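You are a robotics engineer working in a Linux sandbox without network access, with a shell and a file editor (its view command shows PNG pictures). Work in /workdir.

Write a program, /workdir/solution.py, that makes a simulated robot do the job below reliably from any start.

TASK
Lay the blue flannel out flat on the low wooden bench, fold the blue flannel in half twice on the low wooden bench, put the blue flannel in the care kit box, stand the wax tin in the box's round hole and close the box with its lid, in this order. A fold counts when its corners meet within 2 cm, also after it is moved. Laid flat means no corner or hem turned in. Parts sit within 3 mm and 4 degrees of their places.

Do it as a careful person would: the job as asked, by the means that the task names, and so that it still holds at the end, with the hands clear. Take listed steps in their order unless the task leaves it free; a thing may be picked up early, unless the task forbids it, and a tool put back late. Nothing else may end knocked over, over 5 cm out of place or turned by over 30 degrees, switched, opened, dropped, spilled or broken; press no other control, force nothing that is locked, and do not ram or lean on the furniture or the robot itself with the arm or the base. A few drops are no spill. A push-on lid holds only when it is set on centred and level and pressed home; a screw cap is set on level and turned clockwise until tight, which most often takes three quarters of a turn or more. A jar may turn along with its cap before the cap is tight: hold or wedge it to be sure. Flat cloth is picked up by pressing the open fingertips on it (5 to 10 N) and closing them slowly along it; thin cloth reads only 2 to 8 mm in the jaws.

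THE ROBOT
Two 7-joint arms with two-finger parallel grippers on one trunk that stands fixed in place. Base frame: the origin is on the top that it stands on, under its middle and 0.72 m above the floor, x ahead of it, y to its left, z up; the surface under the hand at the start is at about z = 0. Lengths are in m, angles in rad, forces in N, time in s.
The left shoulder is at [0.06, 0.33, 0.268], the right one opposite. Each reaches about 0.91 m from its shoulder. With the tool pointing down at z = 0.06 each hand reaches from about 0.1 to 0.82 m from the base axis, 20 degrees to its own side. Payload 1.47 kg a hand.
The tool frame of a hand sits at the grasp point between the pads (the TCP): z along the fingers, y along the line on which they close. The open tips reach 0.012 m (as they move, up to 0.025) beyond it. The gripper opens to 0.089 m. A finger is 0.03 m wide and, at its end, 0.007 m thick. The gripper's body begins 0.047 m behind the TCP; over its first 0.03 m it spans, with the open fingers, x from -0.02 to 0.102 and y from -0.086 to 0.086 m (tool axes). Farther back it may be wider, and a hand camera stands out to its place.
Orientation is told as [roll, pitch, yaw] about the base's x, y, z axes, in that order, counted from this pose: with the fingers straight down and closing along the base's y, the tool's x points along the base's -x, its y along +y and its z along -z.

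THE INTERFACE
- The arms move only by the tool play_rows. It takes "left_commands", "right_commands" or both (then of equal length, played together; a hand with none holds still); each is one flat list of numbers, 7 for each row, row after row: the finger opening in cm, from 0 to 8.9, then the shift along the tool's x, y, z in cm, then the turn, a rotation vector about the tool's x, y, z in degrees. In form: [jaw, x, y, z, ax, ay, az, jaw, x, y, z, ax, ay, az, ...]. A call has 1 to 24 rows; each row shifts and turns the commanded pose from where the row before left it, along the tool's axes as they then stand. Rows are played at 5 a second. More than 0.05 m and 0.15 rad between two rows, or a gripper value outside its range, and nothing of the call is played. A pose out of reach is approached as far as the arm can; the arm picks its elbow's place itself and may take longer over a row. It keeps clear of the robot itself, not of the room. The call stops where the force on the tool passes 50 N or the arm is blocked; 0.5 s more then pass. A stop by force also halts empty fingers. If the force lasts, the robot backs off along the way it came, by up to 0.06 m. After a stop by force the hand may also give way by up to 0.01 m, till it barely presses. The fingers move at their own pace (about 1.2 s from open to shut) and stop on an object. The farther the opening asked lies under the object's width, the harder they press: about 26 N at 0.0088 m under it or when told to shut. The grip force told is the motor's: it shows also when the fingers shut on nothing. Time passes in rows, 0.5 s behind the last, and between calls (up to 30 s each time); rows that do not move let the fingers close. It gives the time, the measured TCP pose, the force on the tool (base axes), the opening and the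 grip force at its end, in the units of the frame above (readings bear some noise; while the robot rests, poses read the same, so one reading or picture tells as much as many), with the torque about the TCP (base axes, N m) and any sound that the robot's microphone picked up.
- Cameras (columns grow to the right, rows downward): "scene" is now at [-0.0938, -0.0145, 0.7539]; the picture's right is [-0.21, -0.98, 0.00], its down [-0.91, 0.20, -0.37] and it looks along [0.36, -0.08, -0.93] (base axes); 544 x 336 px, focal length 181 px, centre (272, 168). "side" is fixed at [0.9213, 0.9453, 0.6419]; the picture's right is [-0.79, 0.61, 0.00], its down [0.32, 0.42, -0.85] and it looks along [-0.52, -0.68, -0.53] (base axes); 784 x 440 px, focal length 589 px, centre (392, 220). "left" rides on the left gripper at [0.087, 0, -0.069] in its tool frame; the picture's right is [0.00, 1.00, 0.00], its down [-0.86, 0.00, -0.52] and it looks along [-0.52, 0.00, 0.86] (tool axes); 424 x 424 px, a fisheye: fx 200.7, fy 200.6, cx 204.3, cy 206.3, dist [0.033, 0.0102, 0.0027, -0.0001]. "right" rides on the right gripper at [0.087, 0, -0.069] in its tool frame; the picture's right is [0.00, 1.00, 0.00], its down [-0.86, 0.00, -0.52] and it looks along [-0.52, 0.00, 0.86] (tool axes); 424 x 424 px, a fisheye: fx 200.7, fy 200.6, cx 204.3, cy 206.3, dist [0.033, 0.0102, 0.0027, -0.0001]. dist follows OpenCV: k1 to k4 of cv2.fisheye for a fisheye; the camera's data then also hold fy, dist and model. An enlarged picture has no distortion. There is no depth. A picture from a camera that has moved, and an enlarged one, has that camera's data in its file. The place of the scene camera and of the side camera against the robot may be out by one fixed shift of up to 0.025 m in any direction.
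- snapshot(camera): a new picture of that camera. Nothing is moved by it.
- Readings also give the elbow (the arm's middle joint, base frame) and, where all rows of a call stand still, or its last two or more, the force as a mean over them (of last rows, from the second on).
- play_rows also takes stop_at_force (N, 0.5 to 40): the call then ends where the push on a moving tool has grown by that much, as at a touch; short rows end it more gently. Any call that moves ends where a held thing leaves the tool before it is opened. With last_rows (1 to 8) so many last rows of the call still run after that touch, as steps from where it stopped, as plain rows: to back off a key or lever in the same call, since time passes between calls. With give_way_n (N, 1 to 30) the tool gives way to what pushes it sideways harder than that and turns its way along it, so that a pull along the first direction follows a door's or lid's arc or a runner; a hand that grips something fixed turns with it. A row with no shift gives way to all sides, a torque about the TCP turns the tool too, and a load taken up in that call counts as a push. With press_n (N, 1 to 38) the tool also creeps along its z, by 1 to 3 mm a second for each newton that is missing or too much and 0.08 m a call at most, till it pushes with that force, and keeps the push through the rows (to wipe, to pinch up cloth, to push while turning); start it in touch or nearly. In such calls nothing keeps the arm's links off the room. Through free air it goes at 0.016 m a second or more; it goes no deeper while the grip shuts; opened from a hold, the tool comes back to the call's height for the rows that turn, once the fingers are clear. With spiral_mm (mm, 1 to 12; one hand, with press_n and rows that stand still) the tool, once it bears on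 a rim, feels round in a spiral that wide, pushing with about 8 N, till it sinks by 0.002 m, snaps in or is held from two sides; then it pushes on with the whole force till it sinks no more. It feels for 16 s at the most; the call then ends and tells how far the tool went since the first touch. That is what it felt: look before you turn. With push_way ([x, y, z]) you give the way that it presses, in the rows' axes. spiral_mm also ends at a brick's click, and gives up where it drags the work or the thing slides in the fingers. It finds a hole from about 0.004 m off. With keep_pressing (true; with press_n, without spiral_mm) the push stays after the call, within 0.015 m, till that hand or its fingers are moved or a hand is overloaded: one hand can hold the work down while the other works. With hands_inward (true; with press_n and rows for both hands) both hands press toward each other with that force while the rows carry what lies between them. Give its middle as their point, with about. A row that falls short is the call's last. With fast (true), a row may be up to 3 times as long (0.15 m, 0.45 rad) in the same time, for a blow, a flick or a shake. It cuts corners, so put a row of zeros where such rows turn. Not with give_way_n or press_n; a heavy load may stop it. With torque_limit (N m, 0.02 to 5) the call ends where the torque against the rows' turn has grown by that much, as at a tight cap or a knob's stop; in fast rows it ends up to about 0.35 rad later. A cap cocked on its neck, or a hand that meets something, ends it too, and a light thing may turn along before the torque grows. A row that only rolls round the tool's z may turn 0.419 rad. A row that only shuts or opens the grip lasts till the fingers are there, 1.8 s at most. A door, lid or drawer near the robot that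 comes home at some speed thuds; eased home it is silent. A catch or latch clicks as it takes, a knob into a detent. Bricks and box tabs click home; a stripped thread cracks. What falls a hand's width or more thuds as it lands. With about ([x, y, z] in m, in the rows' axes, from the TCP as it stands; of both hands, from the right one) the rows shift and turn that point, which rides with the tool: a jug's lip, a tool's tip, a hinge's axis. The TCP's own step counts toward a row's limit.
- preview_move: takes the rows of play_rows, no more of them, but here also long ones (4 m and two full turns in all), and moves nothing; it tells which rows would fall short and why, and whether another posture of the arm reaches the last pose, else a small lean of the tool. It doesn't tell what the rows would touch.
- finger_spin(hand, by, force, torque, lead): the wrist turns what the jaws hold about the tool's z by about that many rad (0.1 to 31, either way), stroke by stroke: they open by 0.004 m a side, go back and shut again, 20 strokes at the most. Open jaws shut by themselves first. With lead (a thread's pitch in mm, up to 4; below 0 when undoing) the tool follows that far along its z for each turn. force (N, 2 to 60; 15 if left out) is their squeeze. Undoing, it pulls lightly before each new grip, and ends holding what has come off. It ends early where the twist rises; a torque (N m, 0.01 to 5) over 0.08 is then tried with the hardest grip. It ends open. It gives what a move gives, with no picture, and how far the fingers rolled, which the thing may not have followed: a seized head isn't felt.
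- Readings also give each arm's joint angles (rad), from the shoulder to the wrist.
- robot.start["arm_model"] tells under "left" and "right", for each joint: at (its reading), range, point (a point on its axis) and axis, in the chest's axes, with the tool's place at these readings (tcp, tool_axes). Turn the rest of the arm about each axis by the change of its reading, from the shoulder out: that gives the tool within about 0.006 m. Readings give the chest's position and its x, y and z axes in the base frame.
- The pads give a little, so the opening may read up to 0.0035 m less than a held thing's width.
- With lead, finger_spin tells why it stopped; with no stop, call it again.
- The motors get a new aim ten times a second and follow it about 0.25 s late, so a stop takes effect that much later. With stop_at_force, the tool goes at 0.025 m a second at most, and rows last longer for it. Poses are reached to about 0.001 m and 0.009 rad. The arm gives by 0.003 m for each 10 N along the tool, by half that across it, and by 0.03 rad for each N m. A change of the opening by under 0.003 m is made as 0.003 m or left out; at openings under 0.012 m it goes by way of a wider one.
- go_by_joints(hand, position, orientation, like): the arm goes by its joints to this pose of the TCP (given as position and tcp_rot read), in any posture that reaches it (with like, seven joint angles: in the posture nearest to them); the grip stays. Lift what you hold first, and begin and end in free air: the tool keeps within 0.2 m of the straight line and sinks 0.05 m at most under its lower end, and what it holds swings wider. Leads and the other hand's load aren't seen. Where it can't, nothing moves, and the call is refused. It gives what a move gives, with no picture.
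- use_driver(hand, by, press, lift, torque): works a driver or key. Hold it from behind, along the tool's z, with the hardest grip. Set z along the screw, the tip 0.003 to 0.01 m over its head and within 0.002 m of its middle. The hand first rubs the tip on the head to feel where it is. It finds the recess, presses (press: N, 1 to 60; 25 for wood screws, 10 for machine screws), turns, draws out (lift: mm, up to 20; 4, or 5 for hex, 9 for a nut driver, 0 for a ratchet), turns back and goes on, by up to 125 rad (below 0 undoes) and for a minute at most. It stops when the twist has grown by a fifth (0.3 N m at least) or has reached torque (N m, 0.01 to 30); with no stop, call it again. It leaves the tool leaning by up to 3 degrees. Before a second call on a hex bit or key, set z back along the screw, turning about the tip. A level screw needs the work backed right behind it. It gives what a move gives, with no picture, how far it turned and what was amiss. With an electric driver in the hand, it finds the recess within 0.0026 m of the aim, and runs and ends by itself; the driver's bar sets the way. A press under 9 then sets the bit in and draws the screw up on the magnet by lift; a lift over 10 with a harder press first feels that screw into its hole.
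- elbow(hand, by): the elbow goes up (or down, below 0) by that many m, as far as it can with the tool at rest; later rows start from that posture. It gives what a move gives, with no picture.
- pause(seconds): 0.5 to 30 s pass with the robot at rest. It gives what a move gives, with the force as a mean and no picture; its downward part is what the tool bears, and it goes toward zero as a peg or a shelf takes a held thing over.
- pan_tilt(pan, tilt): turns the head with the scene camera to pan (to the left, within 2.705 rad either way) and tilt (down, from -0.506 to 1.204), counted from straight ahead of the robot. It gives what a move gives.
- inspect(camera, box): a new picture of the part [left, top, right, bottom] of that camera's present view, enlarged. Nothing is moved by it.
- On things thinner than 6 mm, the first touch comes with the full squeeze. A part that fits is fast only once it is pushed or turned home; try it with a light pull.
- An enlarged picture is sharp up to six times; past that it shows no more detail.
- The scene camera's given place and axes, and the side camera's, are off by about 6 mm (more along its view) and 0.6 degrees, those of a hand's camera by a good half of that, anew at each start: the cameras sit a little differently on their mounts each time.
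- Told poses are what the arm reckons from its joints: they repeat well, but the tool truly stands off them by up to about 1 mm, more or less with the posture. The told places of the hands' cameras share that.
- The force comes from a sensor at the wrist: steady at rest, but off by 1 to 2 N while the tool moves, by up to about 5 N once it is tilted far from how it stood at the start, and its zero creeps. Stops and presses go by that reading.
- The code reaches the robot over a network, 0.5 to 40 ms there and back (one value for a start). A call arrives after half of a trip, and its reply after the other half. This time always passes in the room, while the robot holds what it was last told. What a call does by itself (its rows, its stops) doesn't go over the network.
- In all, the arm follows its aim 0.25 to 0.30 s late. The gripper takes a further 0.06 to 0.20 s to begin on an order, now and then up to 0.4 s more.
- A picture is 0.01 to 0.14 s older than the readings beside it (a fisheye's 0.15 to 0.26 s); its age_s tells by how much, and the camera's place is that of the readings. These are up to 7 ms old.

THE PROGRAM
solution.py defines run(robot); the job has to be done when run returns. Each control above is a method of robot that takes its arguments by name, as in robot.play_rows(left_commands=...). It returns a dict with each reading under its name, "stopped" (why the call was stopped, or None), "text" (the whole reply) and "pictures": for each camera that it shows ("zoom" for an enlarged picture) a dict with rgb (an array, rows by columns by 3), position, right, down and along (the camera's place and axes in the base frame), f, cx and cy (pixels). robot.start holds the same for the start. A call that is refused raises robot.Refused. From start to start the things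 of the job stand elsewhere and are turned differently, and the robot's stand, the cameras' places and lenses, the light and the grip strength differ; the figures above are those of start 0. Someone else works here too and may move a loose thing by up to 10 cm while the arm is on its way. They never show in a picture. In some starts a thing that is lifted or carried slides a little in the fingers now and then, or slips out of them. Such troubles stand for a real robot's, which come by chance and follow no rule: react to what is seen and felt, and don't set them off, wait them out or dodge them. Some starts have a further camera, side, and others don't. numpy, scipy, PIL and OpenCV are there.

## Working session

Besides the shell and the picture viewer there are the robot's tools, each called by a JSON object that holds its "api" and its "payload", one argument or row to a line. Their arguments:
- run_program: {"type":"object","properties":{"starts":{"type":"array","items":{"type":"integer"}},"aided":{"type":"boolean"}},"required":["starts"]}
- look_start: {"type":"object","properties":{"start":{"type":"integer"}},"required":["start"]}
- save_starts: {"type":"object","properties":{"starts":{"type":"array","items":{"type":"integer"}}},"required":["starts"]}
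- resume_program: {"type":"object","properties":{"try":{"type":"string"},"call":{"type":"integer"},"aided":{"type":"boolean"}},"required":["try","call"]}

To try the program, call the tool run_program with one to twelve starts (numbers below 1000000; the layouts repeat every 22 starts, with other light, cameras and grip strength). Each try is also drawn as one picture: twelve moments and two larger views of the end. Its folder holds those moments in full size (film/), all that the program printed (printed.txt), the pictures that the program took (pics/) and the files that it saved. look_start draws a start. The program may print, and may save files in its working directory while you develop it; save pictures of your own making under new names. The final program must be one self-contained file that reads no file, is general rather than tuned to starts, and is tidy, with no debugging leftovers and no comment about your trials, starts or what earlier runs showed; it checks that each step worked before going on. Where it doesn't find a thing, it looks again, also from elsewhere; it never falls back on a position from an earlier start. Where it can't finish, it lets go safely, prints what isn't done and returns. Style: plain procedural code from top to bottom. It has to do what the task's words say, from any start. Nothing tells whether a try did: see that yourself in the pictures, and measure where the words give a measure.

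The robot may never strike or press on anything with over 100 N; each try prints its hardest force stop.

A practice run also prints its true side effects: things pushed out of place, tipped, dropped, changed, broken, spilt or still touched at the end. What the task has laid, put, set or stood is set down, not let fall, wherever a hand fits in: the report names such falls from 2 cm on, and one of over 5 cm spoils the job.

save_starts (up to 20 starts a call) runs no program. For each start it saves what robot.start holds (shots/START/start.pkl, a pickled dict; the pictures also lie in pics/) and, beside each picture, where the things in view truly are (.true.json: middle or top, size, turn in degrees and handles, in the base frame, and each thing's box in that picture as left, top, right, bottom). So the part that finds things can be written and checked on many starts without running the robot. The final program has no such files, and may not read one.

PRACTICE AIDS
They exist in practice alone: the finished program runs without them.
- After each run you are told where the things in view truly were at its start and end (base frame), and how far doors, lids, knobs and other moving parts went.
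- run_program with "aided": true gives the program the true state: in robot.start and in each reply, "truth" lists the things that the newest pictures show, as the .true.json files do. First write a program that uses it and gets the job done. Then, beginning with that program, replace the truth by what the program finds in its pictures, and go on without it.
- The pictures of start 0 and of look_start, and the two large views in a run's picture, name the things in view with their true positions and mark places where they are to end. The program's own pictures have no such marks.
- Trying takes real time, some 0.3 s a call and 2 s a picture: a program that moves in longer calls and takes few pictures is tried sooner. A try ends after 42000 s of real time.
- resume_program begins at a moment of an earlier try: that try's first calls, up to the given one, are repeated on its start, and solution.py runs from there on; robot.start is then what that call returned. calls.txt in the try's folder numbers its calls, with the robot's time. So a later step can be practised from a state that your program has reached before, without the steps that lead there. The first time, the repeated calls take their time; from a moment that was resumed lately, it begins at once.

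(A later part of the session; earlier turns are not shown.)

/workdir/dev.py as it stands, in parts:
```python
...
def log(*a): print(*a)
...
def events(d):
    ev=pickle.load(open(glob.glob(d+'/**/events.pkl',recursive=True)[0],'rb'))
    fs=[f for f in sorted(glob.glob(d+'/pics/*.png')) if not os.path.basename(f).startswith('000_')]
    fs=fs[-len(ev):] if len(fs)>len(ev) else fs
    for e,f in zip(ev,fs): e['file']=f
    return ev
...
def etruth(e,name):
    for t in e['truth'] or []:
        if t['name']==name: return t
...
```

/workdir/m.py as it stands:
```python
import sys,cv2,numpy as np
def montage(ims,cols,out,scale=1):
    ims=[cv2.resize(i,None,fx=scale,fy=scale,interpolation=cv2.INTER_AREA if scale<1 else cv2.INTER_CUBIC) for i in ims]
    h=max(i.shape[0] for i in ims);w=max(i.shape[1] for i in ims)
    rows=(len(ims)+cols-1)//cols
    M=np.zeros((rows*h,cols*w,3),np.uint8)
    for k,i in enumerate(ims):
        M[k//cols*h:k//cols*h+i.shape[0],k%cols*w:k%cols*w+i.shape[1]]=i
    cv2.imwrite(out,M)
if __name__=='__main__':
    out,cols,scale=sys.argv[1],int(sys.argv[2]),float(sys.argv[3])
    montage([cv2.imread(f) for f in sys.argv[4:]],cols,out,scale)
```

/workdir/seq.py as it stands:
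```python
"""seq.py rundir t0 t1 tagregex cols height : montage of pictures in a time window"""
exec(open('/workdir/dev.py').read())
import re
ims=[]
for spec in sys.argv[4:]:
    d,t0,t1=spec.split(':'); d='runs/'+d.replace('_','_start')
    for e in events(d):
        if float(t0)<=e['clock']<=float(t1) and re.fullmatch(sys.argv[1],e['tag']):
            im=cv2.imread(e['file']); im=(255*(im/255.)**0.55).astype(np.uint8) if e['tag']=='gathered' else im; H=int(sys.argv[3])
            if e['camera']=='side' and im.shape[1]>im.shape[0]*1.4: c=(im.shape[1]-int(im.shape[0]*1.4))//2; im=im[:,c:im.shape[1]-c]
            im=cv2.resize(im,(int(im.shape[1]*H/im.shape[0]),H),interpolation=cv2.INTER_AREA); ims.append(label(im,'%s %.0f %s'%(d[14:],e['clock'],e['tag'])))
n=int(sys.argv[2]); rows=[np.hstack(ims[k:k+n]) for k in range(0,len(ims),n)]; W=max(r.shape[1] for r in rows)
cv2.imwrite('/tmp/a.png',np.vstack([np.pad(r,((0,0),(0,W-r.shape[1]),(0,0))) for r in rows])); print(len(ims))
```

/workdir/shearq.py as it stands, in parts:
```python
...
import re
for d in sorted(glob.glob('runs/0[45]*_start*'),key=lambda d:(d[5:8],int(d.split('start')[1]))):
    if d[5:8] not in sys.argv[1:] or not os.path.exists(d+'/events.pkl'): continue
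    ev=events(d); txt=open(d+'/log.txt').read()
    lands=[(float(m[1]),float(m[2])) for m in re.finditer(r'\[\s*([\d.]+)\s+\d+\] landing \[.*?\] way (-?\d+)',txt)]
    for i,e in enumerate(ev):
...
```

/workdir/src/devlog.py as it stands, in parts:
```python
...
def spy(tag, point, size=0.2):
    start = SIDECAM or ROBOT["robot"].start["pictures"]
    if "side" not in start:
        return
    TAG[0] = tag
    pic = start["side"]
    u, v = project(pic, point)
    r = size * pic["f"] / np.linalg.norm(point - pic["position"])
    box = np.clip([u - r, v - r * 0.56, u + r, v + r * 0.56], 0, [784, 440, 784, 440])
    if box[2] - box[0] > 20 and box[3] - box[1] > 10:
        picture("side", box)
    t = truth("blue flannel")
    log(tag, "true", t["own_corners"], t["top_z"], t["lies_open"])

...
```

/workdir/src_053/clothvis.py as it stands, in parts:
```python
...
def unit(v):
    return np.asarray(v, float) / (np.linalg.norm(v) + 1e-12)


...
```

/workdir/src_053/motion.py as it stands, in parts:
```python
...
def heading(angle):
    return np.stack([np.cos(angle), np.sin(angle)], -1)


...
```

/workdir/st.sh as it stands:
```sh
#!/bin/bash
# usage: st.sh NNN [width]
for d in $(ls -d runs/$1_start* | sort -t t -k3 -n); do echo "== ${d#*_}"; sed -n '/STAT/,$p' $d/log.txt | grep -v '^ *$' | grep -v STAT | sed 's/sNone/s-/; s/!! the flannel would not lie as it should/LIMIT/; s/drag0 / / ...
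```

```bash
cd /workdir && cp -r src src_056 && ./st.sh 056 220; grep -h "'drag'" runs/056_*/log.txt | sed "s/.*'drag'/drag/" | tr '\n' ' '
```

```text
== start44
 variant 1 @22
 30s s- a0.28 [ 60 109] o0.28 z56: (l2* r3) tease l2(60,24):70 
 58s s- a0.35 [ 95 105] o0.37 z50: (l2* r3) (60,54)z-0.4 l2.7 (60,60)z0.0 r3.2 span257 
 134s s- a0.97 D19/19 [276 287 287 293] o0.98 z13: hem0 299 lx:44/rx:44 
 155s s0 a0.99 D16/18 [286 288 294 295] o1.00 z7: diag 13 in45 pull10.3 
 174s s0 a1.00 D-4/-1 [288 293 294 294] o0.99 z8: way-61 turn-15 tip0.35 l2.7/r2.7 sym-129,-129,125,131 l2.7/r2.7 
 214s s1 a0.51 [2 4] o0.51 z12: hem l way7 turn-22 tip0.55 l3.2/r4.8 sym129,-132,-130,127 l3.2/r3.6 sym128,-131,-129,126 l2.4/r4.4 sym124,-128,-127,123 !! the fingers got a poor bite 
 313s s- a0.49 [4 4] o0.49 z20: askew0.0/0.0 peel119/240 skim l2.4/r4.0 skim r3.2 span260 LIMIT
== start45
 variant 1 @24
 30s s- a0.30 [102 116] o0.29 z60: (l2* r3)drag36 tease r3(60,30):54 
 69s s- a0.34 [127 139 158 213] o0.33 z60: (l2* r3)drag18 (46,54)z0.5 l2.7 (60,60)z-0.2 r2.3 span257 
 136s s- a0.99 D23/14 [282 283 284 290] o0.95 z16: hem0 295 lx:35/rx:35 
 157s s0 a1.01 D19/18 [288 291 294 295] o0.98 z7: diag 13 in45 pull10.3 
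 176s s0 a1.01 D-1/-2 [290 291 293 293] o0.99 z7: way-53 turn-7 tip0.35 l3.0/r4.9 sym-128,-130,128,131 l2.7/r2.3 
 216s s1 a0.52 [2 5] o0.51 z11: hem l way-8 turn-45 tip0.55 l4.2/r4.6 sym131,-132,-131,129 l4.2/r4.6 
    top [135 133 130 123] 
    landed [135 133 118 127] z27 F0.8 
    ironed [134 133 119 124] z28 F0.6 
 266s s- a0.28 [19] o0.27 z28: 0(7 2 z2) 1(5 -8 z1) 2(-9 4 z2) 3(-3 1 z9) askew0.0/1.1 peel170/104 skim l3.0/r0.8 skim r1.5 skim r3.0 span100 LIMIT
== start48
 variant 2 @27
 34s s- a0.30 [101 109] o0.30 z57: (l2* r3) tease l2(60,50):70 
 63s s- a0.38 [107 112] o0.38 z47: (l2* r3) (60,60)z0.2 l2.8 (60,60)z0.2 r2.8 span262 
 138s s- a0.98 D21/20 [278 286 288 293] o0.97 z11: hem0 299 lx:41/rx:41 
 159s s0 a0.99 D21/21 [286 287 294 295] o0.98 z8: diag 13 in45 pull11.3 
 180s s0 a1.00 D1/0 [289 292 294 295] o0.99 z8: way-54 turn-7 tip0.35 l2.8/r2.8 sym-129,-128,128,131 l2.8/r2.8 
 220s s1 a0.52 [1 5] o0.51 z10: hem l way13 turn-22 tip0.55 l4.8/r3.1 sym132,-132,-134,128 l4.8/r3.1 
    top [134 127 126 126] 
    landed [136 126 115 130] z26 F0.1 
    ironed [133 127 116 127] z18 F-0.2 
 264s s- a0.30 [43] o0.30 z18: 0(7 -16 z4) 1(1 10 z4) 2(-10 23 z10) 3(1 -17 z8) askew0.0/1.1 peel-171/128 skim l0.8/r0.8 skim l4.5/r0.0 skim r2.5 span232 LIMIT
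== start51
 variant 1 @22
 28s s- a0.28 [ 73 106] o0.28 z55: (l2* r3) tease l2(60,24):70 
 56s s- a0.36 [ 89 106] o0.36 z51: (l2* r3) (60,46)z-0.7 l2.9 (60,60)z0.1 r2.9 span257 
 130s s- a0.97 D18/19 [277 286 286 292] o0.96 z15: hem0 301 lx:42/rx:41 
 151s s0 a1.00 D15/15 [285 289 293 295] o0.98 z8: diag 13 in45 pull9.3 
 171s s0 a1.02 D1/1 [291 294 295 296] o0.99 z7: diag 13 in45 pull4.9 
 190s s0 a1.01 D-2/-3 [290 293 295 296] o0.98 z7: way-52 turn-7 tip0.35 l2.9/r2.9 sym-128,-130,127,133 l2.9/r2.9 
 230s s1 a0.52 [2 4] o0.51 z10: hem l way8 turn-30 tip0.55 l3.2/r3.6 sym129,-137,-129,128 l2.9/r3.6 sym122,-142,-135,122 l2.3/r4.4 sym134,-148,-132,132 !! the fingers got a poor bite 
 326s s- a0.50 [ 3 15] o0.50 z17: askew0.0/0.0 peel128/248 skim l2.9/r2.9 span268 LIMIT
== start52
 variant 2 @24
 30s s- a0.33 [ 95 110] o0.33 z54: (l2* r3) tease l2(60,30):59 
 59s s- a0.37 [108 115] o0.37 z52: (l2* r3) (60,38)z0.3 l2.8 (60,60)z0.0 r2.8 span262 
 133s s- a0.93 D29/24 [252 287 289 294] o0.91 z26: hem0 296 lx:64/rx:35 
 154s s0 a0.99 D23/23 [286 290 291 294] o0.98 z8: diag 13 in45 pull11.8 refused 
 178s s0 a0.99 D-2/-3 [290 290 292 292] o0.98 z7: way-49 turn-7 tip0.35 l2.8/r2.8 sym-130,-132,127,129 l2.8/r2.8 
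 219s s1 a0.51 [4 6] o0.51 z12: hem l way3 turn-38 tip0.55 l4.4/r3.6 sym133,-132,-130,127 l4.4/r3.6 
    top [136 133 132 125] 
    landed [136 129 125 130] z29 F-1.0 
    ironed [133 129 125 125] z17 F0.5 
 270s s2 a0.27 [9] o0.27 z17: 0(5 -2 z3) 1(1 2 z3) 2(-3 1 z1) 3(-3 -1 z8) dress5  F1.5 
 283s s2 a0.27 [8] o0.27 z17: 0(5 -2 z3) 1(1 1 z3) 2(-3 -0 z1) 3(-3 1 z5) l10.8 l10.4 l10.8 
 308s s2 a0.26 [24] o0.27 z29: 0(9 2 z8) 1(4 5 z7) 2(-4 7 z6) 3(-9 -15 z12) dress5  F0.5 LIMIT
== start53
 variant 1 @23
 30s s- a0.30 [ 95 109] o0.30 z62: (l2* r3)drag24 tease l2(38,32):70 
 58s s- a0.36 [106 108] o0.36 z47: (l2* r3) (60,56)z-0.1 l2.3 (60,60)z0.1 r2.3 span262 
 119s s- a0.97 D18/19 [275 287 287 291] o0.96 z15: hem0 301 lx:26/rx:23 
 141s s0 a1.00 D22/20 [286 288 293 297] o0.99 z7: diag 13 in45 pull11.0 
 160s s0 a1.01 D-0/-1 [289 292 294 296] o0.99 z7: way-54 turn-15 tip0.35 l2.9/r2.9 sym-128,-129,126,131 l2.9/r2.9 
 204s s1 a0.53 [2 6] o0.51 z11: hem l way-9 turn-45 tip0.55 l4.4/r5.2 sym133,-131,-133,129 l4.4/r4.0 
    top [135 133 133 126] 
    landed [134 132 120 129] z26 F-0.8 
    ironed [134 133 121 128] z23 F0.0 
 254s s2 a0.28 [17] o0.27 z23: 0(5 3 z1) 1(4 -8 z1) 2(-8 4 z2) 3(-1 2 z7) dress5  F0.1 
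 269s s- a0.28 [17] o0.27 z23: 0(6 2 z1) 1(4 -9 z1) 2(-8 3 z2) 3(-2 3 z5) askew0.0/1.1 peel169/104 skim l2.9/r1.2 skim r4.4 span100 LIMIT
== start55
 variant 1 @23
 30s s- a0.30 [ 78 107] o0.30 z55: (l2* r3) tease l2(60,32):70 
 58s s- a0.38 [103 105] o0.39 z47: (l2* r3) (60,60)z-0.2 l3.0 (60,60)z-0.3 r3.0 span251 
 129s s- a0.98 D18/16 [281 287 289 292] o0.98 z12: hem0 298 lx:39/rx:31 
 149s s0 a0.99 D17/15 [286 289 293 296] o0.99 z7: diag 13 in45 pull9.4 
 168s s0 a1.01 D4/3 [291 294 296 296] o1.00 z7: diag 13 in45 pull5.4 
 188s s0 a1.01 D-1/-3 [289 294 296 296] o1.00 z8: way-59 turn-15 tip0.35 l2.2/r3.0 sym-132,-129,127,130 l2.2/r3.0 
 229s s1 a0.52 [2 6] o0.51 z13: hem l way-6 turn-38 tip0.55 l4.8/r3.7 sym130,-132,-130,130 l4.8/r3.3 
    top [135 133 132 128] 
    landed [135 132 118 133] z27 F0.5 
    ironed [130 129 117 123] z18 F-0.4 
 277s s2 a0.27 [16] o0.27 z18: 0(5 1 z4) 1(4 -7 z2) 2(-8 4 z2) 3(-2 2 z8) dress5  F-0.5 
 291s s2 a0.27 [16] o0.27 z17: 0(5 1 z3) 1(4 -7 z2) 2(-8 3 z2) 3(-1 3 z6) l10.0 l3.7 l3.7 
 319s s2 a0.25 [15] o0.26 z30: 0(6 1 z10) 1(3 -3 z8) 2(-2 4 z9) 3(-8 -1 z13) dress4  F-0.4 LIMIT
== start56
 variant 2 @26
 35s s- a0.34 [102 114] o0.34 z51: (l2* r3) tease l2(60,32):70 tease r3(60,46):70 share0.42 
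 68s s- a0.36 [114 118] o0.35 z51: (l2* r3) (36,36)z1.9 tease l2(36,36):70 
 104s s- a0.38 [111 134 166 192] o0.37 z44: (l2* r3) (32,56)z1.1 l2.7 (60,52)z-0.1 r2.0 span253 
 162s s- a0.90 [231 284 292 295] o0.88 z30: refused !! the right hand fell short 
 212s s0 a0.99 D23/21 [286 291 291 292] o0.98 z9: hem0 294 lx:30/r1:9 
 234s s- a1.00 D27/23 [281 291 292 295] o0.98 z10: hem1 282 lx:0/rx:36 
 255s s0 a1.00 D26/22 [286 287 293 295] o0.98 z9: diag 13 in45 pull11.7 
 275s s0 a1.03 D10/6 [294 295 296 296] o1.00 z9: diag 13 in45 pull6.5 
 296s s0 a1.02 D4/0 [293 294 294 296] o0.99 z9: way-58 turn-15 tip0.35 l2.7/r2.7 sym-131,-129,130,130 l2.7/r2.7 LIMIT
== start57
 variant 2 @25
 32s s- a0.29 [ 98 117] o0.28 z55: (l2* r3)drag40 tease l2(60,24):70 tease r3(60,44):70 share0.65 
 66s s- a0.36 [109 124 142 206] o0.36 z55: (l2* r3) (44,50)z0.1 l2.9 (60,60)z0.6 r2.3 span262 
 134s s- a0.97 D18/16 [278 285 289 297] o0.96 z11: hem0 301 lx:41/rx:41 
 155s s0 a0.99 D13/13 [288 288 293 295] o0.99 z7: diag 13 in45 pull8.6 
 175s s0 a1.00 D-1/-3 [289 293 295 296] o0.99 z7: way-52 turn-7 tip0.35 l3.9/r2.9 sym-130,-131,125,131 l2.3/r2.9 
 214s s1 a0.52 [2 4] o0.51 z10: hem l way9 turn-30 tip0.55 l4.4/r3.9 sym129,-134,-133,130 l4.4/r3.9 
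    top [134 131 131 128] 
    landed [136 131 120 133] z30 F2.0 
    ironed [136 132 120 130] z22 F-0.3 
 265s s2 a0.27 [16] o0.27 z22: 0(6 1 z3) 1(3 -1 z2) 2(-10 -0 z1) 3(0 0 z8) dress5  F-0.2 
 278s s2 a0.27 [16] o0.27 z22: 0(6 1 z3) 1(3 -2 z2) 2(-10 -1 z1) 3(0 2 z6) l11.2 l10.9 l10.9 
 305s s- a0.26 [23] o0.27 z37: 0(10 1 z8) 1(7 -0 z6) 2(-6 4 z6) 3(-12 -4 z13) drag out skim l3.9 skim l2.9 LIMIT
== start60
 variant 0 @26
 33s s- a0.25 [ 89 118] o0.25 z54: (l2* r3)drag62 tease l2(24,48):70 tease r3(60,48):70 share0.84 refused 
 68s s- a0.41 [107 127 198 203] o0.41 z44: (l2* r3) (60,60)z-0.6 l2.8 (60,60)z-0.6 r2.4 span257 
 132s s- a0.97 D20/16 [276 284 288 291] o0.96 z15: hem0 304 lx:43/rx:43 
 152s s0 a1.00 D20/20 [287 287 293 293] o0.99 z9: diag 13 in45 pull10.9 
 171s s0 a1.00 D-0/0 [290 291 293 293] o0.98 z7: way-54 turn-15 tip0.35 l2.8/r2.8 sym-131,-128,127,130 l2.8/r2.8 
 211s s1 a0.52 [2 6] o0.51 z9: hem l way5 turn-30 tip0.55 l3.2/r3.2 sym128,-132,-133,126 l2.4/r3.6 sym130,-129,-128,128 l3.6/r4.8 sym131,-131,-130,129 l3.6/r4.3 
    top [137 135 129 122] 
    landed [136 134 117 127] z30 F-0.2 
    ironed [137 134 118 118] z30 F-0.5 
 303s s- a0.28 [21] o0.27 z30: 0(10 -1 z2) 1(8 -8 z1) 2(-9 6 z3) 3(-9 4 z6) askew0.0/1.1 peel-177/99 skim l4.1/r3.2 span95 LIMIT
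== start61
 variant 1 @26
 33s s- a0.30 [ 89 103] o0.30 z50: (l2* r3)drag47 tease l2(60,22):70 tease r3(60,16):62 share0.83 
 68s s- a0.38 [132 134 171 224] o0.38 z57: (l2* rx)drag168 tease l2(60,20):70 
 96s s- a0.48 [122 155 223 237] o0.48 z55: (l2* r3) (60,60)z0.3 l2.4 (60,60)z-0.1 r2.7 span257 
 161s s- a0.97 D25/16 [277 280 286 292] o0.96 z19: hem0 291 lx:39/rx:18 
 183s s- a1.00 D37/24 [278 282 289 291] o0.98 z12: hem1 292 l2:30/r1:0 
 204s s- a0.99 D37/25 [279 281 286 289] o0.97 z12: hem2 298 l2:26/rx:0 
 225s s- a0.99 D37/25 [279 280 285 292] o0.97 z11: hem0 291 lx:32/r1:2 
 246s s- a0.97 D42/28 [280 280 281 290] o0.96 z15: (l2* rx)drag31 (60,60)z0.4 l2.7 (lx* r1) refused !! the right hand was stopped on its way: the right hand fell short LIMIT
== start63
 variant 2 @23
 30s s- a0.29 [ 79 113] o0.30 z62: (l2* r3)drag33 (60,60)z-0.1 l2.8 (60,56)z0.2 r2.5 span257 
 91s s- a0.96 D21/15 [277 285 288 292] o0.94 z15: hem0 306 lx:42/rx:42 
 111s s0 a1.00 D18/17 [288 289 294 297] o0.98 z6: diag 13 in45 pull9.9 
 131s s0 a1.00 D-3/-4 [291 292 296 296] o1.00 z7: way-53 turn-7 tip0.35 l2.8/r2.8 sym-132,-132,127,130 l2.8/r2.8 
 172s s1 a0.52 [4 8] o0.51 z13: hem l way8 turn-30 tip0.55 l2.5/r3.6 sym128,-133,-131,129 l4.8/r3.1 sym132,-133,-131,132 l4.8/r3.1 
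    top [134 132 128 129] 
    landed [135 132 117 133] z33 F0.9 
    ironed [135 132 117 128] z22 F0.4 
 243s s2 a0.27 [19] o0.27 z22: 0(7 0 z2) 1(4 -4 z1) 2(-11 3 z1) 3(0 1 z8) dress5  F0.3 
 257s s2 a0.27 [19] o0.27 z22: 0(7 0 z2) 1(4 -4 z1) 2(-11 3 z1) 3(1 1 z7) l4.5 l3.1 l3.1 
 284s s2 a0.26 [14] o0.26 z35: 0(7 -1 z8) 1(5 -4 z7) 2(-6 4 z6) 3(-5 0 z13) dress5  F0.4 LIMIT
drag: 0} drag: 0} drag: 0.006} drag: 0} drag: 0.006} drag: 0} drag: 0} drag: 0.006} drag: 0.006} drag: 0} drag: 0} drag: 0.006} 
```

```bash
cd /workdir && cat dev.py | head -40; cat > topq.py <<'EOF'
exec(open('/workdir/dev.py').read())
import re
for d in sorted(glob.glob('runs/0[45]*_start*'),key=lambda d:(d[5:8],int(d.split('start')[1]))):
    if d[5:8] not in sys.argv[1:] or not os.path.exists(d+'/events.pkl'): continue
    ev=events(d); txt=open(d+'/log.txt').read()
    lands=[(float(m[1]),float(m[2])) for m in re.finditer(r'\[\s*([\d.]+)\s+\d+\] landing \[.*?\] way (-?\d+)',txt)]
    for i,e in enumerate(ev):
        if e['tag'] not in ('fold top hand','iron landed','iron ironed'): continue
        t=etruth(e,'blue flannel'); q=np.array(t['own_corners'])
        w=heading(np.radians([a for c,a in lands if c<e['clock']][-1]))
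        hand=e['pose']['left'] if e['tag']!='iron ironed' else hand
        out=unit(e['pose']['left'][:2]-e['pose']['right'][:2]) if e['tag']!='iron ironed' else out
        print(d[5:].replace('start',''),e['tag'].ljust(14),'ahead',np.round(1000*(q[:,:2]-hand[:2])@w).astype(int),'out',np.round(1000*(q[:,:2]-hand[:2])@out).astype(int),'below',np.round(1000*(hand[2]-q[:,2])).astype(int),'span %.0f'%(1000*np.linalg.norm(e['pose']['left'][:2]-e['pose']['right'][:2])))
EOF
python3 topq.py 056 055; python3 seq.py 'fold top.*|iron [a-z ]*' 6 270 056_45:0:999 056_48:0:999 056_52:0:999 056_57:0:999 056_63:0:999
```

```text
import glob,json,sys,pickle,os,time
from m import montage
for _f in ('head','vis','clothvis','motion','rigid','plan'):
    if os.path.exists(f'/workdir/src/{_f}.py'): exec(open(f'/workdir/src/{_f}.py').read())
np.set_printoptions(precision=4,suppress=True,linewidth=170)
def log(*a): print(*a)
def loadpic(f,camera=None):
    p=json.load(open(f.replace('.png','.json')))
    for k in('position','right','down','along'):p[k]=np.array(p[k])
    p['rgb']=cv2.imread(f)[...,::-1].copy()
    p['camera']=camera or f.split('_')[-1][:-4]
    return p
def load(i):
    s=pickle.load(open(f'/workdir/shots/{i}/start.pkl','rb'));th={}
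    for f in glob.glob(f'/workdir/shots/{i}/pics/*.true.json'):
        for t in json.load(open(f))['things']: th[t['name']]=t
    for k,p in s['pictures'].items(): p['camera']=k
    return s,th
def events(d):
    ev=pickle.load(open(glob.glob(d+'/**/events.pkl',recursive=True)[0],'rb'))
    fs=[f for f in sorted(glob.glob(d+'/pics/*.png')) if not os.path.basename(f).startswith('000_')]
    fs=fs[-len(ev):] if len(fs)>len(ev) else fs
    for e,f in zip(ev,fs): e['file']=f
    return ev
def evpic(e):
    MOUNT.update(e['mount']); return loadpic(e['file'],e['camera'])
def etruth(e,name):
    for t in e['truth'] or []:
        if t['name']==name: return t
def disp(im): return np.ascontiguousarray(np.clip(im,0,255).astype(np.uint8)[::-1,::-1,::-1])
def dpx(c,half,P,cell=0.001): return (int(round((c[1]+half-P[1])/cell-.5)),int(round((c[0]+half-P[0])/cell-.5)))
def label(im,t):
    im=np.ascontiguousarray(im); cv2.putText(im,t,(3,16),0,.55,(0,0,0),3); cv2.putText(im,t,(3,16),0,.55,(255,255,255),1); return im
055_13 fold top hand  ahead [ -5   0  11 -30] out [10  6  1  5] below [136 133 134 125] span 125
055_13 iron landed    ahead [-137 -131 -123 -132] out [5 2 3 4] below [ 8 10 11  4] span 121
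055_13 iron ironed    ahead [-134 -132 -124 -128] out [6 1 3 6] below [ 8 10 11  4] span 122
056_45 fold top hand  ahead [ -7  -5  10 -15] out [12  6  8 14] below [136 134 131 124] span 123
056_45 iron landed    ahead [-135 -133 -118 -127] out [13  2 15 12] below [12 13 12  5] span 121
056_45 iron ironed    ahead [-134 -133 -119 -124] out [12  2 15 12] below [12 13 12  5] span 124
056_48 fold top hand  ahead [-18 -21  -8 -22] out [ 1 18 27 -1] below [135 128 127 127] span 118
056_48 iron landed    ahead [-136 -126 -115 -130] out [-2 26 38 -3] below [9 9 3 5] span 117
056_48 iron ironed    ahead [-133 -127 -116 -127] out [-1 25 38 -1] below [9 9 3 5] span 117
056_52 fold top hand  ahead [-14 -14   3 -18] out [0 6 8 2] below [136 133 132 125] span 117
056_52 iron landed    ahead [-136 -129 -125 -130] out [4 9 7 3] below [10 10 12  6] span 115
056_52 iron ironed    ahead [-133 -129 -125 -125] out [6 9 8 6] below [10 10 12  5] span 117
056_53 fold top hand  ahead [-17 -10   1 -22] out [9 3 3 7] below [136 134 134 127] span 125
056_53 iron landed    ahead [-134 -132 -120 -129] out [10 -1 12  9] below [12 12 11  6] span 122
056_53 iron ironed    ahead [-134 -133 -121 -128] out [10 -1 11  9] below [12 12 11  6] span 122
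056_55 fold top hand  ahead [ 0  1  6 -6] out [-1  0 -7 -3] below [136 134 133 129] span 123
056_55 iron landed    ahead [-135 -132 -118 -133] out [ -1 -10  -1  -2] below [11 11 11  4] span 121
056_55 iron ironed    ahead [-130 -129 -117 -123] out [ -6 -14  -4  -5] below [ 8 10 10  4] span 121
056_57 fold top hand  ahead [ -7  -6   2 -16] out [14  9  2  9] below [135 132 132 129] span 118
056_57 iron landed    ahead [-136 -131 -120 -133] out [11  8 10  8] below [ 9 10 11  4] span 116
056_57 iron ironed    ahead [-136 -132 -120 -130] out [10  8  9  9] below [ 9 10 11  4] span 117
056_60 fold top hand  ahead [ -6  -4   6 -28] out [7 3 8 7] below [138 136 130 123] span 123
056_60 iron landed    ahead [-136 -134 -117 -128] out [ 6 -1 13  6] below [11 12 11  4] span 122
056_60 iron ironed    ahead [-137 -134 -118 -118] out [ 5 -1 13 11] below [11 12 10  7] span 122
056_63 fold top hand  ahead [ -6  -5  20 -13] out [ 7  1 -4 -3] below [135 133 129 130] span 118
056_63 iron landed    ahead [-135 -132 -117 -133] out [ 2 -3  4 -3] below [10 11 11  3] span 116
056_63 iron ironed    ahead [-135 -132 -117 -128] out [ 2 -3  4  2] below [10 11 11  4] span 118
30
```

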